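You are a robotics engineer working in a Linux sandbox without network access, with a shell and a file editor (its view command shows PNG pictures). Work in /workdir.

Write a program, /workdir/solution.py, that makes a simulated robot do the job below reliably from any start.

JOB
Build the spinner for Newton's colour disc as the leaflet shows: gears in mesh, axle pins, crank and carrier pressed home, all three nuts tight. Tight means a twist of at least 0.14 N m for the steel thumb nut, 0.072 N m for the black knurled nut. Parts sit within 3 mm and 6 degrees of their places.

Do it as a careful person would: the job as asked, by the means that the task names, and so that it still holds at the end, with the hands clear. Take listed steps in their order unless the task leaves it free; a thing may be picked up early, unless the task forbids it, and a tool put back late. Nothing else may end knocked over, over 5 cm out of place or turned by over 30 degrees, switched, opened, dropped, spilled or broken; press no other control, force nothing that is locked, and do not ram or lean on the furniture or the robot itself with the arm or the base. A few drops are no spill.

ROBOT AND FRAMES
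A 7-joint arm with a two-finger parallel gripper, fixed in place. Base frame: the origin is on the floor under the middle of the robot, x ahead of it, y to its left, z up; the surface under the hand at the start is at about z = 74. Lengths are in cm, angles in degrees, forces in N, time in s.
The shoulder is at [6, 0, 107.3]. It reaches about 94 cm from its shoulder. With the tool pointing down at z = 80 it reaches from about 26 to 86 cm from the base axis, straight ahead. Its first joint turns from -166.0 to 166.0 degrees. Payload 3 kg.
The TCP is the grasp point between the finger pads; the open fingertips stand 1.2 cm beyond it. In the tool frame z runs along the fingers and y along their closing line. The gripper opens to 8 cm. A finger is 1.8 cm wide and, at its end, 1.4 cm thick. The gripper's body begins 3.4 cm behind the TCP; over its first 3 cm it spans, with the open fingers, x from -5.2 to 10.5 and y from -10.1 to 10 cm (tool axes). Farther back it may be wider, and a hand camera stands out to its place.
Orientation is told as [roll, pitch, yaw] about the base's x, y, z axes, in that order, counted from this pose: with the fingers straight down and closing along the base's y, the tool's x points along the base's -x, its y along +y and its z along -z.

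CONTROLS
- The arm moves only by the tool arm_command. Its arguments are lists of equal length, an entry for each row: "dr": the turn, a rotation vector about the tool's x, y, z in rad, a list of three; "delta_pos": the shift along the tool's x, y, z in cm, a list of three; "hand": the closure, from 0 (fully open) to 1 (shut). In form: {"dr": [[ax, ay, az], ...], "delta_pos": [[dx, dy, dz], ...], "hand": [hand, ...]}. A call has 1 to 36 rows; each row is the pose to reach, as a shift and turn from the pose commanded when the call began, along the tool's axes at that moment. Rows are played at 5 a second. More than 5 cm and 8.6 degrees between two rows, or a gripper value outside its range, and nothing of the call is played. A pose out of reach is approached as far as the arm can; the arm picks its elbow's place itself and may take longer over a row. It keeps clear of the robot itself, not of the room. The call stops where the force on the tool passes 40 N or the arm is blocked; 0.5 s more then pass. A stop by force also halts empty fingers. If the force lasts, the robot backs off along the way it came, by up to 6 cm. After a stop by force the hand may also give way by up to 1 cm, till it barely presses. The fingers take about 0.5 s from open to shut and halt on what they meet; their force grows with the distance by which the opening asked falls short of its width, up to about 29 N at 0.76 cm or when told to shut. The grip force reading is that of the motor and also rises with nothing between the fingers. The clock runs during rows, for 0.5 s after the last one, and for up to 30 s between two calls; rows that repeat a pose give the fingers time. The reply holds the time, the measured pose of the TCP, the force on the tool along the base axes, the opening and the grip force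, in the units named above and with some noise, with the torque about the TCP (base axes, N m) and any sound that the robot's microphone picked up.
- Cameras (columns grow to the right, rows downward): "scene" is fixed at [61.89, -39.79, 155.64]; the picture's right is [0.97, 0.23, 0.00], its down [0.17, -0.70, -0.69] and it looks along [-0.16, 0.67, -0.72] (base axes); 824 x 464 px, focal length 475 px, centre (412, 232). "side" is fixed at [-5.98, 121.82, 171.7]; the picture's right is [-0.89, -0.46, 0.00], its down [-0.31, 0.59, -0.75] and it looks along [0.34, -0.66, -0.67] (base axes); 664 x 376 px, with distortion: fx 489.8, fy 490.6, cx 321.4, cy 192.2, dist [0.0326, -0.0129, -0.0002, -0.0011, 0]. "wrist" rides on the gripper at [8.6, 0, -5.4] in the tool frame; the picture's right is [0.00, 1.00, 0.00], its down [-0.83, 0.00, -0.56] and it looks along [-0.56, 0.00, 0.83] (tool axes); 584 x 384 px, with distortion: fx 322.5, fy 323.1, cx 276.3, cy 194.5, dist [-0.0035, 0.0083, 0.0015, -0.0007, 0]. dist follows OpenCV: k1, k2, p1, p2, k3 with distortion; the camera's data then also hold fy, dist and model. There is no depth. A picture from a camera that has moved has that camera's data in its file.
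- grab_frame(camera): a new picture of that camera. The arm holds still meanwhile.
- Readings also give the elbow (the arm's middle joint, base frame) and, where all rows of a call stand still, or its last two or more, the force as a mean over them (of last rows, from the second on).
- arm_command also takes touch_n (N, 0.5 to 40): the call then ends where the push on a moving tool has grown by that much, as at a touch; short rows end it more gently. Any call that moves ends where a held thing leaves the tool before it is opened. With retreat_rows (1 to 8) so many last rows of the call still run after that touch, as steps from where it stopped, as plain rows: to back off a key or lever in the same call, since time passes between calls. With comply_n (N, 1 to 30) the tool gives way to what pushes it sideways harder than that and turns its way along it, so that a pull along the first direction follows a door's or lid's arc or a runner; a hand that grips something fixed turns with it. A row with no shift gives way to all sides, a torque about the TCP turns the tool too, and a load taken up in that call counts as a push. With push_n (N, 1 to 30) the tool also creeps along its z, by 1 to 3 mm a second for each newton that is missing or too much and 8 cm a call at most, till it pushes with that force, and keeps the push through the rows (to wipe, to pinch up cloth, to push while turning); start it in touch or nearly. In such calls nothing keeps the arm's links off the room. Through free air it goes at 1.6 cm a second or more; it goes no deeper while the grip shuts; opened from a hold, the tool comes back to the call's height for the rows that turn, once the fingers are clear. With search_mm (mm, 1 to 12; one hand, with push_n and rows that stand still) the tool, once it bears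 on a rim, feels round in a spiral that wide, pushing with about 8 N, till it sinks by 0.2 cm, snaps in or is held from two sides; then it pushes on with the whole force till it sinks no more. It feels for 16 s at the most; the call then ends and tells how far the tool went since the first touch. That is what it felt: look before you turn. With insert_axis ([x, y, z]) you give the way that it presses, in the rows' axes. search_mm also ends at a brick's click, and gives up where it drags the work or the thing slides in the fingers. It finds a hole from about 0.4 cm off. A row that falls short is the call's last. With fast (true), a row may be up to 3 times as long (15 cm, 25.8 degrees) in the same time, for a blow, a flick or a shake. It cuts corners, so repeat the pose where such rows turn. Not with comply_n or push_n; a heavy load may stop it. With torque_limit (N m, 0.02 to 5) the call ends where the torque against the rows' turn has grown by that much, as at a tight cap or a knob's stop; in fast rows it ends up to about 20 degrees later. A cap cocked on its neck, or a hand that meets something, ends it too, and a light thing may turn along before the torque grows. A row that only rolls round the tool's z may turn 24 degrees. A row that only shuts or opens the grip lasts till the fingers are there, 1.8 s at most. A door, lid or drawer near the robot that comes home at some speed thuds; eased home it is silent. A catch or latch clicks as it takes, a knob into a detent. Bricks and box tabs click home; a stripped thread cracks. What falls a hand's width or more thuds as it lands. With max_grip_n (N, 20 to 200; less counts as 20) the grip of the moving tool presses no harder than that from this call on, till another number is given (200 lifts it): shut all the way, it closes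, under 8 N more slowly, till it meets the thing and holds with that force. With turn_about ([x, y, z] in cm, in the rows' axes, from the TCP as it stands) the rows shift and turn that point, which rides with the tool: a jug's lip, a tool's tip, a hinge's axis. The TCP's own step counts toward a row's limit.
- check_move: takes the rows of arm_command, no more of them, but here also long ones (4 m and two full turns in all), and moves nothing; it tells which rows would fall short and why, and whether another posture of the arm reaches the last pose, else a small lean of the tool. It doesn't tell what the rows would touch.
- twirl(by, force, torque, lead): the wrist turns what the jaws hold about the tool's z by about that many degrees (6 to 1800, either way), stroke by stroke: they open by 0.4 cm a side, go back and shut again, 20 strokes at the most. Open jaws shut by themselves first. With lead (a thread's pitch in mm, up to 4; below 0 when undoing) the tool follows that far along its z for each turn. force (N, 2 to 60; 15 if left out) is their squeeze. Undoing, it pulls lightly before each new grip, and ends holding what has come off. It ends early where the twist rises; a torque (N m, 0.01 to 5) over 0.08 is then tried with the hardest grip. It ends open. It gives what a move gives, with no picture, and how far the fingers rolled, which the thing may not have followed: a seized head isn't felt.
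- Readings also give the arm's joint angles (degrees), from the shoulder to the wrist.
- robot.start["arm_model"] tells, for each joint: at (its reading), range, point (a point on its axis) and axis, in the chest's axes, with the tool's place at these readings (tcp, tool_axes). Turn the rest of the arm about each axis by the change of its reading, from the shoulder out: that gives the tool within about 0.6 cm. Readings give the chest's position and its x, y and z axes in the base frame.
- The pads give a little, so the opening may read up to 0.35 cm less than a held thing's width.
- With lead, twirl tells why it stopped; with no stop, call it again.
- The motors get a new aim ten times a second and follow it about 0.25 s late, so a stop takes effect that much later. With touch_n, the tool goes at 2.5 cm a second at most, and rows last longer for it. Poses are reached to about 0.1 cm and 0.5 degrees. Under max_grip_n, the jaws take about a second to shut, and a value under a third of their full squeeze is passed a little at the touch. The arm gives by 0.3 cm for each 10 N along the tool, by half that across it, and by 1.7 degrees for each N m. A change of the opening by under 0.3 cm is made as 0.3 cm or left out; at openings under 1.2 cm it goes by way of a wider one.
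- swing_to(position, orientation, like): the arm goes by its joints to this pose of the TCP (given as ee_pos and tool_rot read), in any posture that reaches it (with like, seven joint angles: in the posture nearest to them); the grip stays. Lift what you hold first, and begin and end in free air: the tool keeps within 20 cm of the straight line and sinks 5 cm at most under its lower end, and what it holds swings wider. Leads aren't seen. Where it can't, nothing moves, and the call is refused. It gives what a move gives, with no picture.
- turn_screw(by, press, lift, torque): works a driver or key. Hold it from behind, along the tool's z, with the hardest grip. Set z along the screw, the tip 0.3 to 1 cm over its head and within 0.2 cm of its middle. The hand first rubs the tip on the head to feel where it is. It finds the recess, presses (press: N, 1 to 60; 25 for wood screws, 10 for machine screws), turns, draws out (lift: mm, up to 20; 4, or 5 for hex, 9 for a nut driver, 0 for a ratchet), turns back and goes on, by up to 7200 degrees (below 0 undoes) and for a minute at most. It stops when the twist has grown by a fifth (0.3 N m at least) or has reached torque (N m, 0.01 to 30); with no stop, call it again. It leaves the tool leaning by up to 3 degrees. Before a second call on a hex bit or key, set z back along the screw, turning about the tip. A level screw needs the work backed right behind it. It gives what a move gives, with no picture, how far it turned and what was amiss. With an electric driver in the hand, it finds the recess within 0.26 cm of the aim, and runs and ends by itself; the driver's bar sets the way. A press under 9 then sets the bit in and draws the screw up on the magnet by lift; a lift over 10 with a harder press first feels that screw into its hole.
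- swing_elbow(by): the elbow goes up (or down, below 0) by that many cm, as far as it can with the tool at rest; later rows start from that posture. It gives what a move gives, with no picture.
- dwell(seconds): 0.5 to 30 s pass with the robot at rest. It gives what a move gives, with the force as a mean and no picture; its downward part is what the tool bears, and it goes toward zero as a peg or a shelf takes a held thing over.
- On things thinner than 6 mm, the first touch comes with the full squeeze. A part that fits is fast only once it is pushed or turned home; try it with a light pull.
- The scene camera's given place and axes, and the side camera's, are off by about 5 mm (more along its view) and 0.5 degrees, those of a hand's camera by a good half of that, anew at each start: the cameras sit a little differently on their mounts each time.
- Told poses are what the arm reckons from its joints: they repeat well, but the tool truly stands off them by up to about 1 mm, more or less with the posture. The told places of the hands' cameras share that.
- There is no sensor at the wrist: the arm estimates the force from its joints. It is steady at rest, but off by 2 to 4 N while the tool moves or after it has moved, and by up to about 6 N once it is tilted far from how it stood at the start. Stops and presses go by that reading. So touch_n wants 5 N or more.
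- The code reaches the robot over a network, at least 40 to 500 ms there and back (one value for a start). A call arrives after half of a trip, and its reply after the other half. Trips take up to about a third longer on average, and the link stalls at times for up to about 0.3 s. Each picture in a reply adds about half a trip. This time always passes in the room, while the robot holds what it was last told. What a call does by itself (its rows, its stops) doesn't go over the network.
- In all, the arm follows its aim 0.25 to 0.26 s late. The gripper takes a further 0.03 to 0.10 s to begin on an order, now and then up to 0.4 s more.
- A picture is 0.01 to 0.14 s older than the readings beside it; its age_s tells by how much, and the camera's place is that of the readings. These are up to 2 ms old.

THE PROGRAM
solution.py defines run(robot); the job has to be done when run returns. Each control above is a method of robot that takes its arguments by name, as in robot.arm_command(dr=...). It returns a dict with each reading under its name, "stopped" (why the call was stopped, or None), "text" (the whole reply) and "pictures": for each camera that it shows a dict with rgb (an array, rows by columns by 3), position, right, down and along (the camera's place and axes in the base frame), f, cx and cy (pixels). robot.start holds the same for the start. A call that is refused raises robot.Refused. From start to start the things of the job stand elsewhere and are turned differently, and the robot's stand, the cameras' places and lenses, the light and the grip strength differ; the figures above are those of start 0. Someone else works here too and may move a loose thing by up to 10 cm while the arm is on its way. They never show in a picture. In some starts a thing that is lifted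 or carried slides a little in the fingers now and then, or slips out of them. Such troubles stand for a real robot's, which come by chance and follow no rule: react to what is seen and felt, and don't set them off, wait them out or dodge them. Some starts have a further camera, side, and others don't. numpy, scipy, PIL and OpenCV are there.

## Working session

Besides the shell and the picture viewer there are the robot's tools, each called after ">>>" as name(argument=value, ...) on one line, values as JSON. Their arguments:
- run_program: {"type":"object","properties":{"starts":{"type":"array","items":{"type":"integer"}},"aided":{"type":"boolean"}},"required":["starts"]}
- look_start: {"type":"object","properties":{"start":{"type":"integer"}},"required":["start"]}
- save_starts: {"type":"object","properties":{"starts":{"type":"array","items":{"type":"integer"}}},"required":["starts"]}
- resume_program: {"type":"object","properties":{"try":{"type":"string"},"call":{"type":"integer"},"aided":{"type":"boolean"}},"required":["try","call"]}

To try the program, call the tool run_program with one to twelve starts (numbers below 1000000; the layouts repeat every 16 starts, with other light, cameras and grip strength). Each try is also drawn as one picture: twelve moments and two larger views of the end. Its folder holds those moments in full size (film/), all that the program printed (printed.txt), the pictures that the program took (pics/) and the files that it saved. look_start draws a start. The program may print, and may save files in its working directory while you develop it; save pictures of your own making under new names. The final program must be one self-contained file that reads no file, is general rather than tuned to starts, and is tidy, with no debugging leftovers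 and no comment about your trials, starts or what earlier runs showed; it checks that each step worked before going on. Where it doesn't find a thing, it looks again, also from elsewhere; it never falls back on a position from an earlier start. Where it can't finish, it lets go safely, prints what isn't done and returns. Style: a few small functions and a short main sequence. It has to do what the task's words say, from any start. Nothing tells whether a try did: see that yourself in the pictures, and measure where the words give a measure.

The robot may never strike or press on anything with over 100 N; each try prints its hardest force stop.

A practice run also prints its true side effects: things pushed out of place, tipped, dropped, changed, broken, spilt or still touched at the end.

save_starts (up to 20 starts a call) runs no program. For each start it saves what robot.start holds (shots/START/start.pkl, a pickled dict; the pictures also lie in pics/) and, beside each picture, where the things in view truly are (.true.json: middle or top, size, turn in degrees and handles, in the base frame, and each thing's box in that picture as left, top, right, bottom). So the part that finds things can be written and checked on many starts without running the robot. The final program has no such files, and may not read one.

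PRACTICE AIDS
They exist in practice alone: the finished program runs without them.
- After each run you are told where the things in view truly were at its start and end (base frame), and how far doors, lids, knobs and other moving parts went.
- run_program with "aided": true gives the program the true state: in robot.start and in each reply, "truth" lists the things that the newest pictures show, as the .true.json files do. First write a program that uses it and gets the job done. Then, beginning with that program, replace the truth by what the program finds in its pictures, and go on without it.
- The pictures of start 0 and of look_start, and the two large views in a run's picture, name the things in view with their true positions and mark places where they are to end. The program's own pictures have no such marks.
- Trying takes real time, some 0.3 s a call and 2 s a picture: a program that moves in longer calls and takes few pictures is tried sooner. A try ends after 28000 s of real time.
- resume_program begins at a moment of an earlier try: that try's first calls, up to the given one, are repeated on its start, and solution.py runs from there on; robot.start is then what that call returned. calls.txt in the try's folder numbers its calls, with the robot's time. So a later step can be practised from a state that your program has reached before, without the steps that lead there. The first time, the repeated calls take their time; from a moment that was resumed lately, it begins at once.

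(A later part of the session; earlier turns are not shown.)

```bash
cd /workdir && cat src/a_model.py
```

```text
"""Builds the spinner for Newton's colour disc, step by step as the leaflet shows.

Lengths are in cm, angles in degrees. A place is (x, y, yaw) in the robot's base frame.
Heights of parts are counted from the top of the board or base that they stand on.
"""
import copy
import itertools
from dataclasses import dataclass

import cv2
import numpy as np
from scipy import ndimage
from scipy.optimize import least_squares
from scipy.spatial.transform import Rotation

TABLE_Z = 74.0
BOARD_Z = TABLE_Z + 2.2
BASE_Z = TABLE_Z + 2.7
FINGERTIP = 1.25            # beyond the TCP
UP = np.array([0.0, 0.0, 1.0])


class Trouble(Exception):
    """The job can't go on."""


class Mishap(Trouble):
    """A step went wrong and can be tried anew."""


# ---------------------------------------------------------------- shapes of the kit

def turned(points, yaw):
    """Points (x, y or x, y, z) turned about the vertical."""
    out = np.array(points, float)
    c, s = np.cos(np.radians(yaw)), np.sin(np.radians(yaw))
    out[..., :2] = out[..., :2] @ np.array([[c, s], [-s, c]])
    return out


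def at(place, points, z=0.0):
    """Points (x, y, z) of a thing's own frame in the base frame."""
    return turned(points, place[2]) + [place[0], place[1], z]


def wrap(angle, period=360.0):
    return (angle + period / 2) % period - period / 2


def ring(radius, z, x=0.0, y=0.0):
    """An outline is an array of rows: a point and the direction of the edge there."""
    a = np.linspace(0, 2 * np.pi, int(np.clip(50 * radius, 16, 90)), endpoint=False)
    return np.c_[x + radius * np.cos(a), y + radius * np.sin(a), z + 0 * a, -np.sin(a), np.cos(a), 0 * a]


def line(start, end, step=0.3):
    start, way = np.array(start, float), np.subtract(end, start)
    count = max(2, int(np.linalg.norm(way) / step))
    points = start + way * (np.arange(count)[:, None] + 0.5) / count
    return np.c_[points, np.tile(way / np.linalg.norm(way), (count, 1))]


def box(half_x, half_y, z, y=0.0, step=0.3):
    corners = [(-half_x, y - half_y, z), (half_x, y - half_y, z), (half_x, y + half_y, z), (-half_x, y + half_y, z)]
    return np.vstack([line(corners[k - 1], corners[k], step) for k in range(4)])


def teeth(count, z):
    """The flanks of a gear's teeth, with a tooth along x."""
    pitch = 0.1 * count
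    foot = 0.175 if count > 20 else 0.135
    flanks = np.vstack([line((pitch + r0, side * w0, z), (pitch + r1, side * w1, z), 0.1) for side in (-1, 1)
                        for r0, w0, r1, w1 in ((-0.2, foot, 0.0, 0.13), (0.0, 0.13, 0.14, 0.07))])
    return np.vstack([np.c_[turned(flanks[:, :3], a), turned(flanks[:, 3:], a)] for a in np.arange(count) * 360 / count])


GREY, WOOD, GREEN = (130, 132, 130), (155, 120, 85), (38, 60, 50)
BLACK, STEEL, WHITE, BRASS = (38, 37, 40), (115, 115, 118), (175, 172, 170), (135, 105, 40)
RED, ORANGE, YELLOW, BLUE, MOTLEY = (145, 40, 36), (190, 98, 36), (165, 130, 30), (34, 60, 115), (90, 80, 90)
STUD_X, SPINDLE_X, PIN_X = 11.0, 6.06, 2.02


@dataclass
class Face:
    """What a thing shows from above."""
    z: float
    outline: np.ndarray
    skin: np.ndarray            # points that show its colour
    colour: tuple
    period: float = 0.0         # the turn after which it repeats
    skirt: np.ndarray = None    # the lower rim of its wall
    gaps: np.ndarray = None     # lines along which it has no edge

    def seen_from(self, eye, place):
        """The outline, with the side of the lower rim that faces the eye."""
        if self.skirt is None:
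            return self.outline
        rim = self.skirt[:, :2]
        return np.vstack([self.outline, self.skirt[((turned(eye[:2] - place[:2], -place[2]) - rim) * rim).sum(1) > 0]])


def round_face(z, radius, bore, wall, colour):
    outline = np.vstack([ring(radius, z), ring(bore, z)]) if bore else ring(radius, z)
    return Face(z, outline, ring((radius + max(bore, 0.3)) / 2, z), colour, 0, ring(radius, z - wall) if wall else None)


def gear_face(count, z, wall, colour):
    return Face(z, teeth(count, z), ring(0.1 * count - 0.45, z), colour, 360 / count, teeth(count, z - wall) if wall else None)


def bridge_face(z):
    holes = [ring(r, z, side * x) for side in (-1, 1) for x, r in ((PIN_X, 0.32), (SPINDLE_X, 0.63), (STUD_X, 0.33))]
    skin = np.vstack([line((-12, y, z), (12, y, z), 1.0) for y in (-1, 1)])
    return Face(z, np.vstack([box(12.3, 1.4, z)] + holes), skin, STEEL, 180)


def crank_face(z):
    nose = ring(0.88, z)
    sides = [line((-3.6, y, z), (0, y, z), 0.2) for y in (-0.88, 0.88)]
    return Face(z, np.vstack([nose[nose[:, 0] > 0]] + sides), line((-2.2, 0, z), (0.5, 0, z)), RED, 360, ring(0.88, 0))


def disc_face(z):
    hub = round_face(z, 1.15, 0.3, 0, BLACK)
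    return Face(z, np.vstack([hub.outline, ring(4.9, z - 0.87)]), hub.skin, BLACK)


@dataclass(eq=False)
class Plate:
    """A board or the base."""
    name: str
    half: tuple         # half its length and width
    z: float            # its top in the base frame
    colour: tuple
    handles: list       # the studs or pegs (x, y, width, height of the TCP) by which it can be slid
    marks: tuple = ()   # outlines printed on it
    patches: tuple = ()  # and their colours (x, y, radius, colour)

    @property
    def face(self):
        skin = box(self.half[0] - 0.6, self.half[1] - 0.3, 0, step=1.0)
        return Face(0, np.vstack([box(*self.half, 0, step=0.5), *self.marks]), skin, self.colour)

    @property
    def top(self):
        """Points all over its top."""
        x, y = np.meshgrid(*[np.linspace(-h, h, int(2 * h) + 1) for h in self.half])
        return np.c_[x.ravel(), y.ravel(), 0 * x.ravel()]

    def gap(self, place, points):
        """The least distance of points (x, y) from the plate at a place; 0 where one is over it."""
        return np.linalg.norm(np.maximum(abs(turned(points - place[:2], -place[2])) - self.half, 0), axis=-1).min()


BASE = Plate("base", (14, 6), BASE_Z, GREEN, [(-STUD_X, 0, 0.6, 3.7), (STUD_X, 0, 0.6, 3.7)],
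             (box(5.0, 0.91, 0, y=-4.59, step=0.2), *(ring(r, 0, x) for x in (-SPINDLE_X, SPINDLE_X) for r in (1.03, 1.52))),
             ((-SPINDLE_X, 0, 1.4, RED), (SPINDLE_X, 0, 1.4, WHITE), *((x, -4.6, 0.9, (160, 135, 80)) for x in np.arange(-4, 4.1, 0.5))))
GEAR_BOARD = Plate("gear board", (13, 14), BOARD_Z, WOOD, [(0, -2, 2.4, 1.45)])
NUT_BOARD = Plate("nut board", (12.5, 14), BOARD_Z, WOOD, [(-3, -4, 0.5, 1.45)])
PLATES = [BASE, GEAR_BOARD, NUT_BOARD]
STUDS = [(-STUD_X, 0.3, 0, 6.6), (STUD_X, 0.3, 0, 6.6)]


@dataclass(eq=False)
class Part:
    name: str
    board: Plate
    home: tuple         # its place on the board
    face: Face
    bulk: list          # the upright cylinders (x, radius, bottom, top) that it fills
    width: float        # where it is gripped
    grip_z: float       # the height of the TCP in the grip
    seat: tuple         # its place along the base, and how much higher it sits there than on the board
    travel: float       # the way from first touch to seat

    @property
    def overlap(self):
        """How far it can slide down in the fingers before it drops."""
        return max(top for x, _, _, top in self.bulk if abs(x) < 1) - self.grip_z + FINGERTIP


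def gear(name, home, colour, seat, travel):
    return Part(name, GEAR_BOARD, home, gear_face(28, 1.6, 0.8, colour), [(0, 3, 0.8, 1.6), (0, 1.4, 1.6, 2.7)], 2.65, 2.97, seat, travel)


def spindle(name, home, face, radius, grip_z, seat):
    bulk = [(0, 0.4, -1.7, 0), (0, 0.7, 0, face.z - 0.85), (0, radius, face.z - 0.85, face.z), (0, 0.4, face.z, 7.6)]
    return Part(name, GEAR_BOARD, home, face, bulk, 0.8, grip_z, (seat, 0), 1.7)


PINS = [Part("axle pin", GEAR_BOARD, (x, -10.5), round_face(1.2, 0.7, 0, 1.2, STEEL),
             [(0, 0.3, -1.6, 0), (0, 0.7, 0, 1.2), (0, 0.3, 1.2, 5.15)], 0.6, 2.55, (seat, 0), 1.6)
        for x, seat in ((-3.5, PIN_X), (-9.5, -PIN_X))]
DISC_SPINDLE = spindle("disc spindle", (9, -10.5), gear_face(12, 2.05, 0.85, WHITE), 1.4, 4.7, SPINDLE_X)
SPACER = Part("spacer", GEAR_BOARD, (2.5, -10.5), round_face(0.95, 0.7, 0.33, 0.95, ORANGE), [(0, 0.7, 0, 1)], 1.4, 1.4, (-PIN_X, 1.2), 3.95)
BLUE_GEAR = gear("blue gear", (8.5, -3), BLUE, (PIN_X, 0.4), 3.95)
YELLOW_GEAR = gear("yellow gear", (0, -2), YELLOW, (-PIN_X, 1.4), 2.95)
CRANK_SPINDLE = spindle("crank spindle", (-8.5, -3), gear_face(28, 3.95, 0.85, RED), 3.0, 5.4, -SPINDLE_X)
PILLARS = [Part("pillar", NUT_BOARD, (x, -4), round_face(4.6, 0.8, 0.33, 4.6, BLACK), [(0, 0.8, 0, 4.6)], 1.6, 3.7, (seat, 0), 6.6)
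           for x, seat in ((-9, STUD_X), (-3, -STUD_X))]
BRIDGE = Part("bridge", GEAR_BOARD, (0, 8.5), bridge_face(1.6), [(x, 1.5, 1.0, 1.6) for x in np.linspace(-11, 11, 15)],
              2.8, 1.6, (0, 3.6), 3.0)
BUSHES = [Part("bush", NUT_BOARD, (x, -4), round_face(1.35, 1.0, 0.41, 0.8, BRASS), [(0, 0.6, 0, 0.55), (0, 1, 0.55, 1.35)],
               2.0, 1.92, (seat, 4.65), 2.95) for x, seat in ((3, SPINDLE_X), (9, -SPINDLE_X))]
THUMB_NUTS = [Part("thumb nut", NUT_BOARD, (x, -10.5), round_face(1.38, 1.1, 0.32, 1.38, STEEL), [(0, 1.1, 0, 1.4)],
                   2.2, 1.5, (seat, 5.2), 1.4) for x, seat in ((-9, STUD_X), (-3, -STUD_X))]
CRANK = Part("crank", NUT_BOARD, (-6.4, 3.5), crank_face(2.05),
             [(0, 0.9, 0, 2.05), (-1.8, 0.9, 1.3, 2.05), (-3.5, 0.8, 1.3, 4.5)], 1.8, 2.0, (-SPINDLE_X, 6.2), 1.4)
CARRIER = Part("carrier", NUT_BOARD, (-7.5, 10), round_face(2.2, 1.7, 0, 0.6, WHITE),
               [(0, 0.9, 0, 1.6), (0, 1.7, 1.6, 2.2), (0, 0.3, 2.2, 4.7)], 0.55, 3.55, (SPINDLE_X, 6.2), 1.4)
DISC = Part("colour disc", NUT_BOARD, (5.5, 7), disc_face(2.18), [(0, 5, 1.0, 1.3), (0, 1.15, 1.3, 2.2)],
            2.3, 2.65, (SPINDLE_X, 7.4), 2.5)
BLACK_NUT = Part("black nut", NUT_BOARD, (6, -10.5), round_face(1.38, 1.3, 0.32, 1.38, BLACK), [(0, 1.3, 0, 1.4)],
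                 2.6, 1.5, (SPINDLE_X, 9.6), 1.3)
PARTS = [*PINS, DISC_SPINDLE, SPACER, BLUE_GEAR, YELLOW_GEAR, CRANK_SPINDLE, *PILLARS, BRIDGE, *BUSHES, *THUMB_NUTS,
         CRANK, CARRIER, DISC, BLACK_NUT]
MATES = {BLUE_GEAR: (DISC_SPINDLE, DISC_SPINDLE.face), YELLOW_GEAR: (BLUE_GEAR, gear_face(12, 2.7, 0, BLUE)),
         CRANK_SPINDLE: (YELLOW_GEAR, gear_face(12, 2.7, 0, YELLOW))}


LYING_GRIP = 5.2            # where along its shaft a fallen spindle is gripped
LYING_TILT = 10.0           # it rests on its pinion and its top end


def lying_point(along, aside=0.0):
    """A point of the fallen disc spindle, with x from where it is gripped towards its top."""
    return along - LYING_GRIP, aside, 0.4 + (7.6 - along) * np.sin(np.radians(LYING_TILT))


def lying_face():
    """The gleam along the spindle, and the faces of its pinion."""
    gleam = [line(lying_point(bottom, side * radius), lying_point(top, side * radius))
             for _, radius, bottom, top in DISC_SPINDLE.bulk for side in (-0.6, 0.6)]
    faces = [line(lying_point(along, -1.4), lying_point(along, 1.4), 0.15) for along in (1.2, 2.05)]
    skin = np.vstack([line(lying_point(1.65, -1.2), lying_point(1.65, 1.2)), line(lying_point(0), lying_point(7.6), 1.0)])
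    return Face(0, np.vstack(gleam + faces), skin, (185, 185, 185), 360)


LYING = lying_face()


def solids(bulk, place, z):
    """For each cylinder of a thing at its place, points on its rims, wall and top."""
    return [np.vstack([at(place, ring(r, height, x)[::3, :3], z)
                       for r, height in [(radius / 2, top)] + [(radius, h) for h in np.linspace(bottom, top, 6)]])
            for x, radius, bottom, top in bulk]
```

```bash
cd /workdir && cat src/b_vision.py
```

```text
# ---------------------------------------------------------------- seeing

def balanced(image):
    """The picture without its colour cast, which is taken from its greyer half."""
    rgb = image[::4, ::4].reshape(-1, 3)
    rgb = rgb[(rgb.min(1) > 45) & (rgb.max(1) < 250)]
    if len(rgb) < 100:
        return image
    ratios = rgb / rgb.mean(1, keepdims=True)
    greys = ratios[np.ptp(ratios, axis=1) < 0.25]
    return image / np.median(greys, axis=0) if len(greys) > 100 else image


class View:
    """A picture with its camera; mount is the camera's offset (shift, turn) from its told place."""

    def __init__(self, picture, mount=np.zeros(6)):
        self.image = balanced(picture["rgb"].astype(np.float32))
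        self.lens = np.array([[picture["f"], 0, picture["cx"]], [0, picture.get("fy", picture["f"]), picture["cy"]], [0, 0, 1]])
        self.dist = np.array(picture.get("dist", np.zeros(5)), float)
        self.told_axes = Rotation.from_matrix(np.array([picture[k] for k in ("right", "down", "along")]).T).as_matrix()
        self.told_origin = np.array(picture["position"], float)
        self.clear = np.ones(self.image.shape[:2], np.uint8)
        self.set_mount(mount)

    def behind(self, bodies):
        """The same view, without what these convex bodies hide."""
        view = copy.copy(self)
        view.clear = self.clear.copy()
        for points in bodies:
            hull = cv2.convexHull(self.pixels(points).astype(np.int32))
            cv2.fillConvexPoly(view.clear, hull, 0)
            cv2.polylines(view.clear, [hull], True, 0, 7)
        return view

    def set_mount(self, mount):
        self.axes = self.told_axes @ Rotation.from_rotvec(mount[3:6]).as_matrix()
        self.origin = self.told_origin + self.told_axes @ mount[:3]

    def pixels(self, points):
        q = (np.asarray(points, float) - self.origin) @ self.axes
        x, y = (np.clip(q[..., k] / np.maximum(q[..., 2], 1e-3), -2, 2) for k in (0, 1))
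        k1, k2, p1, p2 = self.dist[:4]
        r = np.minimum(x * x + y * y, 2)
        gain = 1 + k1 * r + k2 * r * r
        x, y = x * gain + 2 * p1 * x * y + p2 * (r + 2 * x * x), y * gain + p1 * (r + 2 * y * y) + 2 * p2 * x * y
        return np.stack([x, y], -1) * np.diag(self.lens)[:2] + self.lens[:2, 2]

    def sees(self, pixels, margin=1.0):
        size = np.array(self.image.shape[1::-1])
        column, row = np.moveaxis(np.clip(pixels, 0, size - 1).astype(int), -1, 0)
        return np.all((pixels > margin) & (pixels < size - 1 - margin), axis=-1) & (self.clear[row, column] > 0)

    def share(self, outline, place, z):
        """How much of an outline is in sight."""
        return self.sees(self.pixels(at(place, outline[:, :3], z))).mean()

    def colours(self, pixels):
        return cv2.remap(self.image, pixels.astype(np.float32), None, cv2.INTER_LINEAR, borderMode=cv2.BORDER_REPLICATE)

    def from_above(self, centre, z, half, step):
        """The level plane at height z round a centre, as a picture with columns along x and rows along y."""
        ticks = np.arange(-round(half / step), round(half / step) + 1) * step
        x, y = np.meshgrid(centre[0] + ticks, centre[1] + ticks)
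        pixels = self.pixels(np.stack([x, y, z + 0 * x], -1))
        return self.colours(pixels), self.sees(pixels), ticks


def tints(rgb):
    """Brightness and two colour contrasts, with strong colours toned down."""
    r, g, b = np.moveaxis(np.log(np.asarray(rgb, np.float32) + 12), -1, 0)
    return np.stack([0.25 * (r + g + b), np.tanh(4 * (r - g)), np.tanh(3 * (g - b))], -1)


def plate_sketch(plate, patches, step):
    """A plate with patches of colour (x, y, radius, colour) and a margin of table, as seen from above."""
    x, y = np.meshgrid(*[np.arange(-round((h + 2) / step), round((h + 2) / step) + 1) * step for h in plate.half])
    sketch = np.where(((abs(x) < plate.half[0]) & (abs(y) < plate.half[1]))[..., None], plate.colour, GREY)
    for px, py, radius, colour in patches:
        sketch[np.hypot(x - px, y - py) < radius] = colour
    return cv2.GaussianBlur(tints(sketch), (0, 0), 1.0)


def spot_plate(view, plate, patches, centre, half, yaws=range(0, 360, 5), step=0.6):
    """The rough place of a plate in a view, and how well it matches (0 to 1)."""
    top, seen, _ = view.from_above(centre, plate.z, half, step / 2)
    top[~seen] = np.median(view.image, axis=(0, 1))
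    top = cv2.GaussianBlur(tints(top), (0, 0), 1.5)[::2, ::2]
    sketch, middle = plate_sketch(plate, patches, step), (len(top) - 1) / 2
    best = (np.r_[centre[:2], 0], 0.0)
    for yaw in yaws:
        level = cv2.warpAffine(top, cv2.getRotationMatrix2D((middle, middle), float(yaw), 1), top.shape[:2])
        _, score, _, corner = cv2.minMaxLoc(cv2.matchTemplate(level, sketch, cv2.TM_CCOEFF_NORMED))
        if score > best[1]:
            offset = (corner + (np.array(sketch.shape[1::-1]) - 1) / 2 - middle) * step
            best = (np.r_[centre[:2] + turned(offset, yaw), yaw], score)
    return best


def stamp(points, weights, step):
    """Weighted points (x, y) as a filter kernel."""
    half = int(np.abs(points).max() / step) + 2
    kernel = np.zeros((2 * half + 1, 2 * half + 1), np.float32)
    cells = np.rint(points / step).astype(int) + half
    np.add.at(kernel, (cells[:, 1], cells[:, 0]), weights / len(points))
    return kernel


def edge_field(top):
    """For each cell the doubled direction of its colour edge as a vector, of length 1 at a clear edge."""
    soft = cv2.GaussianBlur(np.log(top + 15), (0, 0), 0.9)
    gx, gy = (cv2.Sobel(soft, cv2.CV_32F, *order) / 8 for order in ((1, 0), (0, 1)))
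    power = (gx * gx + gy * gy).sum(-1) + 0.04 ** 2
    return (gy * gy - gx * gx).sum(-1) / power, -2 * (gx * gy).sum(-1) / power


def match_face(view, face, z, centre, reach, yaws=(0,)):
    """The best place for a face within reach of a centre, when its part stands at height z, and its score."""
    level = z + face.z
    half = reach + np.abs(face.outline[:, :2]).max() + 2
    step = min(max(np.linalg.norm(view.origin - [*centre[:2], level]) / view.lens[0, 0], half / 170), 0.15)
    top, seen, ticks = view.from_above(centre, level, half, step)
    field = [part * seen for part in edge_field(top)]
    likeness = np.exp(-((tints(top) - tints(face.colour)) ** 2 * [1.2, 2.5, 2.5]).sum(-1)) * seen
    outside = np.hypot(*np.meshgrid(ticks, ticks)) > reach
    best = (np.r_[centre[:2], 0], -1.0)

    def flat(points, yaw):
        """Where points of the face appear in the level plane, from its centre."""
        rays = at((*centre[:2], yaw), points, z) - view.origin
        return (view.origin + rays * (level - view.origin[2]) / rays[:, 2:])[:, :2] - centre[:2]

    def along(outline, yaw):
        """For each cell, how well edges run along an outline that is centred there."""
        points = flat(outline[:, :3], yaw)
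        dx, dy = (flat(outline[:, :3] + 0.01 * outline[:, 3:], yaw) - points).T
        return sum(cv2.filter2D(f, -1, stamp(points, w(2 * np.arctan2(dy, dx)), step)) for f, w in zip(field, (np.cos, np.sin)))
    for yaw in yaws:
        outline = face.seen_from(view.origin, (*centre[:2], yaw))
        edges = along(outline, yaw) - (0 if face.gaps is None else np.maximum(along(face.gaps, yaw), 0))
        colour = cv2.filter2D(likeness.astype(np.float32), -1, stamp(flat(face.skin[:, :3], yaw), 1.0, step))
        in_sight = [max(view.share(points, (*centre[:2], yaw), z), 0.4) if reach < 5 else 1 for points in (outline, face.skin)]
        scores = np.where(outside, -1, edges / in_sight[0] * np.sqrt(np.clip(colour / in_sight[1], 0, 1)))
        row, column = np.unravel_index(scores.argmax(), scores.shape)
        if scores[row, column] > best[1]:
            best = (np.array([centre[0] + ticks[column], centre[1] + ticks[row], yaw]), float(scores[row, column]))
    return best


def nearest_edges(view, outline, place, z, window):
    """For each outline point: the strongest edge across it within a window of pixels, the normal, and if there is one."""
    points = at(place, outline[:, :3], z)
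    pixels = view.pixels(points)
    along = view.pixels(points + 0.01 * turned(outline[:, 3:], place[2])) - pixels
    along /= np.linalg.norm(along, axis=1, keepdims=True) + 1e-12
    across = np.c_[along[:, 1], -along[:, 0]]
    offsets = np.arange(-window - 2, window + 2.01, 0.25)
    grid = pixels[:, None] + across[:, None] * offsets[None, :, None]
    profile = sum(view.colours(grid + k * along[:, None]) for k in (-0.7, 0, 0.7)) / 3
    slope = 4 * np.linalg.norm(ndimage.gaussian_filter1d(profile, 2.5, axis=1, order=1), axis=2)[:, 7:-7]
    peak, rows = slope[:, 1:-1].argmax(1) + 1, np.arange(len(points))
    before, here, after = (slope[rows, peak + k] for k in (-1, 0, 1))
    shift = offsets[7:-7][peak] + 0.25 * np.clip((before - after) / np.minimum(2 * (before - 2 * here + after), -1e-6), -1, 1)
    good = (here >= np.maximum(before, after)) & (here > 3) & view.sees(pixels, window + 2)
    return pixels + across * shift[:, None], across, good


def misfit(view, outline, place, z, edges):
    pixels, across, good = edges
    return ((view.pixels(at(place, outline[:, :3], z)) - pixels) * across).sum(1)[good]


def fit_outline(view, outline, place, z, windows=(2, 1.5)):
    """A place refined on the edges of an outline, and the share of what is in sight of it that lies on edges."""
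    place = np.array(place, float)
    for window in windows:
        edges, start = nearest_edges(view, outline, place, z, window), place
        place = least_squares(lambda p: np.r_[misfit(view, outline, p, z, edges), (p - start) * [1, 1, 0.2]],
                              start, loss="cauchy", f_scale=window / 4).x
    hits = np.sum(abs(misfit(view, outline, place, z, edges)) < 0.8)
    return place, float(hits / len(outline) / max(view.share(outline, place, z), 0.2))


def yaws_of(face, yaw, spread):
    """The turns to try for a face: those within a spread of the expected one that look different."""
    spread = min(spread, face.period / 2)
    return yaw + np.linspace(-spread, spread, 1 + 2 * int(spread / (3.5 if face.period == 30 else 1.5)))


def find_face(view, face, z, place, reach, spread=15):
    """The exact place of a face near an expected one, and its score."""
    found, score = match_face(view, face, z, place, reach, yaws_of(face, place[2], spread))
    return fit_outline(view, face.seen_from(view.origin, found), found, z)[0], score


def find_rise(view, face, z, place, rises, spread):
    """How much higher than expected a face stands over its place; with its exact place there, and its score."""
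    tries = [(*match_face(view, face, z + rise, place, 0.16, yaws_of(face, place[2], spread)), rise) for rise in rises]
    found, score, rise = max(tries, key=lambda t: t[1] - 0.03 * abs(t[2]))
    found = fit_outline(view, face.seen_from(view.origin, found), found, z + rise)[0]
    sight = np.r_[found[:2], z + rise + face.z] - view.origin
    back = (found - place)[:2] @ sight[:2] / (sight[:2] @ sight[:2])
    return rise - back * sight[2], found - [*(back * sight[:2]), 0], score


def find_plate(view, plate, place, reach, turn):
    """The exact place of a plate within a reach and a turn of an expected one, and the share of its outline found."""
    if reach:
        place = match_face(view, plate.face, plate.z, place, reach, place[2] + np.arange(-turn, turn + 0.1, 0.5))[0]
    return fit_outline(view, plate.face.outline, place, plate.z, (3, 2, 1.5))


def fit_mount(views, place):
    """The hand camera's offset and the base's place that agree best with views of the bare base."""
    outline, guess = BASE.face.outline, np.r_[np.zeros(6), place]
    edges = [nearest_edges(v, outline, find_plate(v, BASE, place, 1.5, 3)[0], BASE_Z, 1.5) for v in views]

    def errors(values, scale):
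        for view in views:
            view.set_mount(values[:6])
        pixels = np.concatenate([misfit(v, outline, values[6:], BASE_Z, e) for v, e in zip(views, edges)])
        return np.r_[scale * np.arctan(pixels / scale), values[:3] / 0.5, values[3:6] / 0.005]
    for scale in (10, 1.5, 0.4):
        fit = least_squares(errors, guess, x_scale="jac", args=(scale,))
        guess = fit.x
    return guess[:6], guess[6:], float(np.median(abs(fit.fun)))
```

```bash
cd /workdir && cat src/c_arm.py src/z_debug.py
```

```text
# ---------------------------------------------------------------- moving

FINGERS_DOWN = np.diag([-1.0, 1.0, -1.0])
STIFFNESS = 25.0            # N for each cm that the arm gives upward
GIVE = 0.015                # and cm for each N that it gives sideways
REACH = 79.0                # from the shoulder, level, with the fingers down
WRIST_TURNS = (-100, 188)   # the hand's yaw against its bearing from the shoulder


def tool_axes(yaw, lean=0.0):
    """The tool's axes; with a lean above 0 the fingers point towards the camera's side."""
    return Rotation.from_euler("xyz", [0, lean, yaw], degrees=True).as_matrix() @ FINGERS_DOWN


def heading(yaw):
    return turned([1.0, 0.0, 0.0], yaw)


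def hand_boxes(opening):
    """One half of the hand as boxes in its own axes: finger, body, the block behind it, camera, bracket and wrist."""
    gap = opening / 2
    return np.array([[(-0.9, gap, -0.7), (0.9, gap + 1.4, FINGERTIP)], [(-1.1, gap, -3.5), (1.1, gap + 2.4, -0.7)],
                     [(-2.1, 0, -6), (2.1, 10.2, -3.4)], [(-3, 0, -12), (3, 10.4, -6)], [(-5.2, 0, -8.2), (0, 1.7, -4.7)],
                     [(7.2, 0, -8.5), (10.9, 1.5, -4.8)], [(0, 0, -10), (8, 0.7, -6.5)], [(-5, 0, -25), (5, 5, -12)]])


def clearance(points, tcp, axes, opening):
    """The least distance from points to the hand."""
    boxes, local = hand_boxes(opening), (points - tcp) @ axes
    local[:, 1] = abs(local[:, 1])
    beyond = np.maximum(np.maximum(boxes[:, None, 0] - local, local - boxes[:, None, 1]), 0)
    return np.linalg.norm(beyond, axis=2).min()


class Arm:
    """The robot's arm, moved by absolute poses: a position, a yaw and a lean."""

    def __init__(self, robot):
        self.robot = robot
        self.shoulder = np.add(robot.start["chest position"], robot.start["arm_model"]["point"][0])
        self.hand = 1 - robot.start["opening"] / 8
        self.mount = np.zeros(6)
        self.heard = ""     # since the last grip
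        self.read(robot.start)
        self.aim_here()

    def read(self, reply):
        self.reply = reply
        self.position = np.array(reply["ee_pos"], float)
        self.axes = Rotation.from_euler("xyz", reply["tool_rot"], degrees=True).as_matrix() @ FINGERS_DOWN
        self.force = np.array(reply["wrist_force"], float)
        self.opening = reply["opening"]
        self.heard += "".join(row for row in reply["text"].splitlines() if row.startswith("heard"))

    def aim_here(self):
        """Takes the measured pose as the commanded one."""
        self.aim, self.aim_axes = self.position.copy(), self.axes.copy()
        _, self.lean, yaw = self.reply["tool_rot"]
        self.yaw = self.unwound(yaw, self.position)

    def distance(self, position):
        return np.hypot(position[0] - self.shoulder[0], position[1] - self.shoulder[1])

    def bearing(self, position):
        return np.degrees(np.arctan2(position[1] - self.shoulder[1], position[0] - self.shoulder[0]))

    def unwound(self, yaw, position):
        """The same yaw, counted so that the wrist gets there without passing its stop."""
        middle = self.bearing(position) + np.mean(WRIST_TURNS)
        return middle + wrap(yaw - middle)

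    def turns_to(self, yaw, position):
        return WRIST_TURNS[0] <= self.unwound(yaw, position) - self.bearing(position) <= WRIST_TURNS[1]

    def play(self, rows, **options):
        """Plays rows (x, y, z, yaw, lean); tells whether they ran to their end."""
        self.read(self.robot.arm_command(
            dr=[Rotation.from_matrix(self.aim_axes.T @ tool_axes(*row[3:])).as_rotvec().tolist() for row in rows],
            delta_pos=[((row[:3] - self.aim) @ self.aim_axes).tolist() for row in rows],
            hand=[self.hand] * len(rows), **options))
        stopped, end = self.reply["stopped"], rows[-1]
        if stopped and ("row's line" not in stopped or end[3] != self.yaw):
            self.aim_here()
            return False
        way = end[:3] - self.aim
        self.aim = self.aim + way * (((self.position - self.aim) @ way) / max(way @ way, 1e-9) if stopped else 1)
        self.aim_axes, (self.yaw, self.lean) = tool_axes(*end[3:]), end[3:]
        if "push_n" in options:
            self.aim[2] = self.position[2] - self.force[2] / STIFFNESS
        return not stopped

    def rows_to(self, start, position, yaw=None, lean=None, step=4.0):
        """Rows on the straight way from one pose to another, so many cm apart."""
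        end = np.r_[position, start[3] if yaw is None else self.unwound(yaw, position), start[4] if lean is None else lean]
        count = int(max(np.linalg.norm(end[:3] - start[:3]) / step, np.linalg.norm(end[3:] - start[3:]) / 7.5)) + 1
        return [start + (end - start) * k / count for k in range(1, count + 1)]

    @property
    def pose(self):
        return np.r_[self.aim, self.yaw, self.lean]

    def follow(self, rows, **options):
        """Plays any number of rows, in calls that turn by less than half a turn."""
        while rows:
            count = len(list(itertools.takewhile(lambda row: abs(row[3] - self.yaw) < 170, rows[:36])))
            if not self.play(rows[:count], **options):
                return False
            rows = rows[count:]
        return True

    def move(self, position, yaw=None, lean=None, step=4.0, **options):
        """Goes straight to a pose; tells whether it got there without a stop."""
        return self.follow(self.rows_to(self.pose, position, yaw, lean, step), **options)

    def hop(self, position, yaw=None, lean=None, height=0.0):
        """Goes through free air: up to a height, across, and down to a pose."""
        if self.distance(position) > REACH + 1.2:
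            raise Mishap("the place is out of reach")
        height = max(height, self.aim[2], position[2])
        rows = self.rows_to(self.pose, np.r_[self.aim[:2], height], step=3)
        rows += self.rows_to(rows[-1], np.r_[position[:2], height], yaw, lean)
        rows += self.rows_to(rows[-1], position, step=3)
        if not self.follow(rows):
            raise Mishap("the arm was stopped on its way: " + self.reply["stopped"])
        self.settle(0.25)

    def settle(self, tolerance=0.035):
        """Corrects what friction and earlier contacts leave between the commanded and the measured pose."""
        wanted, axes = self.pose, tool_axes(self.yaw, self.lean)
        for _ in range(4):
            miss = (wanted[:3] - self.position) * [1, 1, 0.5]
            if np.linalg.norm(miss) < tolerance and Rotation.from_matrix(axes @ self.axes.T).magnitude() < 0.004 + tolerance / 30:
                break
            self.aim, self.aim_axes = self.position.copy(), self.axes.copy()
            turn = Rotation.from_matrix(axes @ self.axes.T).magnitude()
            if np.linalg.norm(wanted[:3] - self.aim) > 4 or turn > 0.13:
                self.aim_here()
                raise Mishap("the arm did not reach its pose")
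            self.play([wanted])

    def push(self, force, rows, **options):
        """Presses straight down with a force through some rows."""
        return self.follow(rows, push_n=force, insert_axis=(-UP @ self.aim_axes).tolist(), **options)

    def ease(self):
        """Takes the push off what the hand bears on."""
        if self.force[2] > 5:
            self.move(self.aim + UP * self.force[2] / STIFFNESS, step=0.5)
            self.aim[2] = self.position[2]

    def open_to(self, width):
        """Sets the opening for the next move."""
        self.hand = float(np.clip(1 - width / 8, 0, 1))

    def grip(self, width):
        self.open_to(width)
        self.play([self.pose])
        self.heard = ""

    def holds(self, width):
        return self.hand == 1 and abs(self.opening - width + 0.1) < 0.33

    def look(self):
        """A picture of the hand camera, without what the fingers hide."""
        view = View(self.robot.grab_frame(camera="wrist")["pictures"]["wrist"], self.mount)
        corners = [np.array(list(itertools.product(*finger.T))) for finger in hand_boxes(self.opening)[:2]]
        return view.behind([self.position + (points * [1, side, 1]) @ self.axes.T for points in corners for side in (-1, 1)])


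np.set_printoptions(precision=2, suppress=True, linewidth=200)
import pickle as _pk, base64 as _b64
_LOG = open("log.txt", "w")
_N = [0]
def LOG(*a):
    print(*[round(x, 2) if isinstance(x, float) else x for x in a], file=_LOG, flush=True)
def SAID(arm):
    skip = ('time_s','ee_pos','tool_rot','wrist_force','wrist_torque','opening','finger_force','joint angles','elbow',"joints allow a turn about the tool's z of",'chest position','chest axes','mean force','mean torque')
    t = " | ".join(l for l in arm.reply["text"].split("\n") if l.split(":")[0] not in skip)
    for a, b in (("the force on the tool changed by as much as was asked; the commanded pose now lies on the row's line, as far along as the tool got", "touch"), ("; the commanded pose is now the measured one", " [meas]"), ("the tool went since the first touch", "went"), ("stopped in row", "stop")):
        t = t.replace(a, b)
    return f"#{_N[0]} t={arm.reply['time_s']} {t}"
Hold.__repr__ = lambda s: f"hold({s.offset},{s.below:.2f},{s.turn:.1f})"
class _Counted:
    def __init__(s, r): s._r = r; s.start = r.start; s.Refused = r.Refused
    def __getattr__(s, k):
        f = getattr(s._r, k)
        def call(**kw):
            _N[0] += 1
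            return f(**kw)
        return call
def _enc(x):
    if isinstance(x, Part): return ("P", PARTS.index(x)) if x in PARTS else ("N", x.name)
    if isinstance(x, Plate): return ("L", PLATES.index(x))
    if isinstance(x, dict): return {_enc(k): _enc(v) for k, v in x.items()}
    if isinstance(x, list): return [_enc(v) for v in x]
    if isinstance(x, Hold): return ("H", _enc(dict(x.__dict__)))
    return x
def _dec(x):
    if isinstance(x, tuple) and len(x) == 2 and isinstance(x[0], str) and x[0] == "P": return PARTS[x[1]]
    if isinstance(x, tuple) and len(x) == 2 and isinstance(x[0], str) and x[0] == "H": return Hold(**_dec(x[1]))
    if isinstance(x, tuple) and len(x) == 2 and isinstance(x[0], str) and x[0] == "L": return PLATES[x[1]]
    if isinstance(x, dict): return {_dec(k): _dec(v) for k, v in x.items()}
    if isinstance(x, list): return [_dec(v) for v in x]
    return x
def MARK(bench, name):
    st = dict(n=_N[0], bench={k: _enc(v) for k, v in bench.__dict__.items() if k not in ("robot", "arm", "views")},
              arm={k: v for k, v in bench.arm.__dict__.items() if k not in ("robot", "reply")})
    _pk.dump(st, open(f"state_{_N[0]:04d}.pkl", "wb"))
    LOG(f"== {name} #{_N[0]} t={bench.arm.reply['time_s']}")
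def RESTORE(robot, blob):
    st = _pk.loads(_b64.b64decode(blob))
    _N[0] = st["n"]
    bench = Bench.__new__(Bench); arm = Arm.__new__(Arm)
    bench.robot = arm.robot = _Counted(robot); bench.arm = arm
    bench.__dict__.update({k: _dec(v) for k, v in st["bench"].items()}); arm.__dict__.update(st["arm"])
    arm.reply = robot.start
    return bench
_run, _fit = run, fit
def fit(bench, part):
    MARK(bench, part.name)
    return _fit(bench, part)
def run(robot):
    try:
        _run(_Counted(robot))
    except Exception:
        import traceback; LOG(traceback.format_exc()[-1500:]); print("CRASH")
```

```bash
cd /workdir && sed -n 1,300p src/d_job.py
```

```text
# ---------------------------------------------------------------- knowing where things are

LOOK_Z = TABLE_Z + 15.5     # the empty hand clears everything here
CARRY_Z = TABLE_Z + 20.0    # and here a held part does
FOUND = 0.36                # the score from which a face counts as seen where it is expected
SPOTTED = 0.48              # and where it is not
TRACKED = 0.45              # the share of a plate's outline from which it counts as seen


@dataclass
class Hold:
    """How a part sits in the fingers: ahead of the TCP and to its left, below it, and turned against the hand."""
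    part: Part
    offset: np.ndarray
    below: float
    turn: float


class Bench:
    """What is known of the bench: the places of the plates and where each part is."""

    def __init__(self, robot):
        self.robot, self.arm = robot, Arm(robot)
        self.places = {}    # of the plates
        self.slid = {}      # how far the robot has slid each plate
        self.strays = {}    # place and height of the parts that are neither at home nor fitted
        self.fitted = []
        self.hold = None
        self.lost_at = None  # where a part last left the fingers
        self.aside = 0.0    # how far to the left of the TCP the fingers meet
        self.mesh = 0.0     # the turn at which the next gear meshes

    def spot(self, plate, x, y):
        return np.r_[at(self.places[plate], [x, y, 0])[:2], self.places[plate][2]]

    def seat_of(self, part):
        return self.spot(BASE, part.seat[0], 0), BASE_Z + part.seat[1]

    def where(self, part):
        if self.hold and part is self.hold.part:
            return held_at(self.arm, self.hold)
        if part in self.fitted:
            return self.seat_of(part)
        return self.strays.get(part) or (self.spot(part.board, *part.home), BOARD_Z)

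    def at_home(self, part):
        return part not in [*self.fitted, *self.strays, self.hold and self.hold.part]

    def floor_at(self, place):
        return max([TABLE_Z] + [plate.z for plate in PLATES if not plate.gap(self.places[plate], place[:2])])

    def bodies(self, without=None):
        """The studs and the parts, as points on their cylinders."""
        found = solids(STUDS, self.places[BASE], BASE_Z)
        return found + [body for part in PARTS if part is not without for body in solids(part.bulk, *self.where(part))]

    def patches(self, plate):
        """What a plate looks like from above, with the parts that are on it."""
        patches = list(plate.patches)
        for part in PARTS:
            if part in self.fitted and plate is BASE or self.at_home(part) and plate is part.board:
                x, y = (part.seat[0], 0) if plate is BASE else part.home
                patches += [(x + dx, y, radius, MOTLEY if radius > 4 else part.face.colour) for dx, radius, _, _ in part.bulk]
        return patches

    def best_pose(self, poses, opening, without=None):
        """Of these poses (TCP, yaw, lean), the one that leaves the hand the most room without much turning."""
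        arm, bodies = self.arm, np.vstack(self.bodies(without))
        tops = np.vstack([at(self.places[plate], plate.top, plate.z) for plate in PLATES])

        def merit(pose):
            tcp, yaw, lean = pose
            points = np.vstack([bodies, tops[np.linalg.norm((tops - tcp)[:, :2], axis=1) > 4]])
            points = np.vstack([points[np.linalg.norm(points - tcp, axis=1) < 20], tcp - 50 * UP])
            room = clearance(points, tcp, tool_axes(yaw, lean), opening)
            turn = arm.unwound(yaw, tcp) - arm.bearing(tcp) - np.mean(WRIST_TURNS)
            return 40 * min(room, 0.5) + 4 * min(room, 1.3) - abs(turn) / 100
        return max((pose for pose in poses if arm.turns_to(pose[1], pose[0])), key=merit)

    def best_yaw(self, tcp, yaws, opening, without=None):
        return self.best_pose([(tcp, yaw, 0) for yaw in yaws], opening, without)[1]


def look_at(arm, place, z=LOOK_Z, yaw=None):
    """A picture with the hand over a place, or as near to it as the arm reaches."""
    bearing = arm.bearing(place)
    spot = arm.shoulder[:2] + np.clip(arm.distance(place), 36, REACH) * heading(bearing)[:2]
    arm.hop(np.r_[spot, z], bearing if yaw is None else yaw, 0)
    return arm.look()


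def overview(arm, bearing, distance=64):
    """A picture from high up of the table round a spot."""
    return look_at(arm, arm.shoulder + min(distance - 22, 60) * heading(bearing), TABLE_Z + 36)


def survey(bench):
    """Finds the base and both boards, looking round from the bearing at which the fixed camera shows the base."""
    arm, best = bench.arm, {plate: (None, 0.0, None) for plate in PLATES}
    scene = View(bench.robot.start["pictures"]["scene"])
    first = arm.bearing(spot_plate(scene, BASE, BASE.patches, arm.shoulder, 110)[0])
    for turn in (30, 0, -30, -60, 60, 90, -90):
        view = overview(arm, np.clip(first + turn, -150, 150))
        for plate in PLATES:
            place, score = spot_plate(view, plate, bench.patches(plate), arm.shoulder + 65 * heading(arm.yaw), 45)
            if score > best[plate][1]:
                best[plate] = (place, score, view)
        apart = min(np.linalg.norm((best[a][0] - best[b][0])[:2]) for a, b in itertools.combinations(PLATES, 2))
        if turn < 0 and apart > 15 and min(score for _, score, _ in best.values()) > 0.55:
            break
    else:
        raise Trouble("the base and the two boards were not all found")
    bench.places = {plate: find_plate(view, plate, place, 2, 5)[0] for plate, (place, _, view) in best.items()}
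    LOG("survey", turn, *[f"{bench.places[n]} {s:.2f}" for n, (p, s, _) in best.items()])


def calibrate(bench):
    """Learns how the hand camera sits on its mount from turning and shifting it over the base."""
    arm = bench.arm
    for _ in range(3):
        place = bench.places[BASE]
        bearing = arm.bearing(place)
        views = [look_at(arm, place + aside * heading(bearing + 90), LOOK_Z + rise, bearing + turn)
                 for turn, aside, rise in ((-70, 0, 8), (-70, -5, 0), (20, 6, 0), (20, -6, 0), (110, 5, 0), (170, 0, 0), (110, 0, 8))]
        mount, place, error = fit_mount(views, find_plate(views[0], BASE, place, 3, 6)[0])
        shares = [find_plate(view, BASE, place, 0, 0)[1] for view in views]
        LOG("mount", mount[:3], np.degrees(mount[3:]), place, error, np.array(shares))
        if error < 0.3 and min(shares) > TRACKED:
            arm.mount, bench.places[BASE] = mount, place
            return
        seek_plate(bench, BASE)
    raise Trouble("the hand camera could not be calibrated on the base")


def track(bench, plate, view):
    """Brings a plate's place up to date from a view; tells whether it is still about there."""
    view = view.behind(bench.bodies())
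    place, share = find_plate(view, plate, bench.places[plate], 0, 0)
    if share < 0.85:
        place, share = max((place, share), find_plate(view, plate, bench.places[plate], 2, 3), key=lambda fit: fit[1])
    in_sight = view.share(plate.face.outline, place, plate.z)
    LOG("   ", plate.name, place - bench.places[plate], f"{share:.2f} of {in_sight:.2f}")
    if share > TRACKED and in_sight > 0.18:
        bench.places[plate] = place
    return bench.places[plate] is place


def open_view(bench, plate, view):
    """This view, or one from farther aside if the held part hides too much of a plate."""
    arm, view = bench.arm, view.behind(solids(bench.hold.part.bulk, *bench.where(bench.hold.part)))
    shifts = [np.zeros(3)] + [far * heading(angle) for far in (5, 9) for angle in range(0, 360, 30)]
    shift = max((s for s in shifts if arm.distance(arm.aim + s) < REACH + 1),
                key=lambda s: min(view.share(plate.face.outline, bench.places[plate] - s, plate.z), 0.55) - np.linalg.norm(s) / 50)
    if not shift.any():
        return view
    arm.hop(arm.aim + shift)
    return arm.look()


def seek_plate(bench, plate):
    """Finds a plate that has been moved."""
    arm, old = bench.arm, bench.places[plate]
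    for turn in (0, 15, -15):
        view = overview(arm, arm.bearing(old) + turn, arm.distance(old))
        place, score = spot_plate(view, plate, bench.patches(plate), old, 34, old[2] + np.arange(-44, 45, 4))
        bench.places[plate] = place
        bench.places[plate], share = find_plate(view.behind(bench.bodies()), plate, place, 3, 5)
        LOG("  SEEK", plate.name, bench.places[plate], bench.places[plate] - old, score, share)
        if share > TRACKED:
            return
    raise Trouble(f"the {plate.name} was not found again")


def best_match(bench, part, view, centre):
    """The likeliest face, height and place of a part round a centre in a view, and the score."""
    view = view.behind(bench.bodies(part))
    poses = [(part.face, floor - part.bulk[0][2], floor) for floor in (TABLE_Z, BOARD_Z, BASE_Z)]
    best = (part.face, 0.0, centre, 0.0)
    for face, z, floor in poses + [(LYING, TABLE_Z, TABLE_Z)] * (part is DISC_SPINDLE):
        yaws = np.arange(0, face.period or 1, 6 if face.period > 30 else 3)
        place, score = match_face(view, face, z, centre, 14, yaws)
        if score > best[3] and bench.floor_at(place) == floor:
            best = (face, z, place, score)
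    return best


def seek_part(bench, part):
    """Searches the table round the place where a part was last known to be."""
    arm = bench.arm
    last = np.r_[(bench.where(part)[0] if bench.lost_at is None else bench.lost_at)[:2], 0]
    spots = [last] + [last + 17 * heading(arm.bearing(last) + angle) for angle in (180, 120, 60, 0, -60, -120)]
    for turn, spot in itertools.product((0, 90), spots):
        view = look_at(arm, spot - 4 * heading(arm.bearing(spot) + turn), CARRY_Z, arm.bearing(spot) + turn)
        face, z, place, score = best_match(bench, part, view, spot)
        LOG("  SEARCH", part.name, spot[:2], "lying" if face is LYING else "upright", z, place, score)
        if score > SPOTTED - 0.1:
            view = look_at(arm, place, LOOK_Z + 2, arm.yaw)
            place, score = match_face(view, face, z, place, 1.5, yaws_of(face, place[2], 15))
            LOG("    again", place, score)
            if score > SPOTTED:
                bench.lost_at, bench.strays[part] = None, (place, z)
                return stand_up(bench, part, place) if face is LYING else None
    raise Trouble(f"the {part.name} was not found")


# ---------------------------------------------------------------- gripping

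def take(arm, tcp, yaw, width, slack=1.2, lean=0):
    """Comes down round a thing of a known width and grips it."""
    arm.open_to(width + slack)
    arm.hop(tcp + 4 * UP, yaw, lean)
    if not arm.move(tcp, step=0.5, touch_n=10):
        LOG("  BUMP", arm.position - tcp, arm.force, SAID(arm))
        raise Mishap("the hand met something on its way down")
    arm.settle(0.06)
    arm.grip(0)
    if not arm.holds(width):
        LOG("  MISS", arm.opening, SAID(arm))
        raise Mishap("the fingers missed their hold")


def release(arm, width):
    """Opens the fingers and draws them up."""
    arm.ease()
    arm.grip(width)
    arm.move(arm.aim + 4 * UP, step=1.5)
    arm.open_to(8)
    arm.hop(np.r_[arm.aim[:2], max(LOOK_Z, arm.aim[2] + 5)])


def lower(arm, goal):
    """Lowers the hand until it bears on something; gives how far it then is above the goal."""
    arm.move(np.r_[arm.aim[:2], goal[2] - 0.5], step=0.25, touch_n=7)
    LOG("  lower", arm.position - goal, arm.force, SAID(arm))
    return arm.position[2] - goal[2]


def feel_round(arm, width=3):
    arm.push(12, [arm.pose] * 4, search_mm=width)
    LOG("  search", arm.force, SAID(arm))


def wiggle(arm, angle):
    arm.push(6, [arm.pose + [0, 0, 0, angle * np.sin(a), 0] for a in np.linspace(0, 2 * np.pi, 17)])
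    LOG("  wiggle", arm.force, SAID(arm))


def stand_up(bench, part, place):
    """Lays the fallen spindle on the base, takes it there with the hand leaning, and leans over to stand it in its hole."""
    arm, lean = bench.arm, 45.0
    tcp = np.r_[place[:2], TABLE_Z + FINGERTIP + 0.12]
    yaw = bench.best_yaw(tcp, place[2] + np.array([0, 180]), 3, part)
    take(arm, tcp, yaw, part.width, 2.2)
    tcp, along, _ = bench.best_pose([(np.r_[bench.spot(BASE, x, 0)[:2], BASE_Z + 1.62] + 0.4 * heading(a), a, lean) for x in (0, -6, 6)
                                     for a in arm.bearing(bench.places[BASE]) + np.arange(100, 181, 10)], 3, part)
    LOG("  lay", tcp, along - arm.bearing(tcp), arm.opening)
    arm.hop(tcp + 2 * UP, along + yaw - place[2], height=CARRY_Z)
    lower(arm, tcp - 0.1 * UP)
    release(arm, 3)
    arm.look()
    take(arm, tcp, along, part.width, 2.2, lean)
    foot = at((*tcp[:2], along), lying_point(-1.7, bench.aside), BASE_Z)
    foot = (foot - np.r_[tcp[:2], arm.position[2]]) @ tool_axes(along, lean)
    LOG("  leaned grip", arm.position - tcp, arm.opening, arm.force, foot, arm.reply["joint angles"])
    del bench.strays[part]
    hole, lean = np.r_[bench.where(part)[0][:2], BOARD_Z - 1.7], lean - 90 - LYING_TILT
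    goal, yaw, _ = bench.best_pose([(hole - tool_axes(a, lean) @ foot, a, lean) for a in arm.bearing(hole) + np.arange(-60, 61, 10)], 2, part)
    arm.hop(goal + 4 * UP, yaw, lean, height=CARRY_Z + 4)
    LOG("  over hole", yaw - arm.bearing(hole), arm.position - goal, arm.opening, arm.reply["joint angles"])
    arm.move(goal + 2.1 * UP, step=0.5, touch_n=8)
    arm.settle()
    arm.look()
    if lower(arm, goal) > 1.0:
        feel_round(arm, 6)
    arm.look()
    release(arm, 2)


# ---------------------------------------------------------------- sliding the base and the boards

def slide(bench, plate, way):
    """Slides a plate over the table by its nearest stud or peg, with the fingers closing along the way."""
    arm = bench.arm
    x, y, width, z = min(plate.handles, key=lambda handle: arm.distance(bench.spot(plate, *handle[:2])))
    tcp = np.r_[bench.spot(plate, x, y)[:2], plate.z + z]
    yaw = bench.best_yaw(tcp, np.degrees(np.arctan2(way[1], way[0])) + np.array([90, -90]), width + 2)
    if not track(bench, plate, look_at(arm, tcp, LOOK_Z, yaw)):
        return seek_plate(bench, plate)
    before = bench.places[plate]
    tcp[:2] = bench.spot(plate, x, y)[:2]
    take(arm, tcp, yaw, width, 2.0)
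    arm.move(tcp + [*way, 0], step=0.5)
    LOG("  slid", plate.name, way, arm.position - tcp, arm.force, arm.opening, SAID(arm))
    bench.places[plate] = before + (arm.position - tcp) * [1, 1, 0]
    release(arm, width + 2)
    seek_plate(bench, plate)
    bench.slid[plate] = bench.slid.get(plate, 0) + (bench.places[plate] - before)[:2]
```

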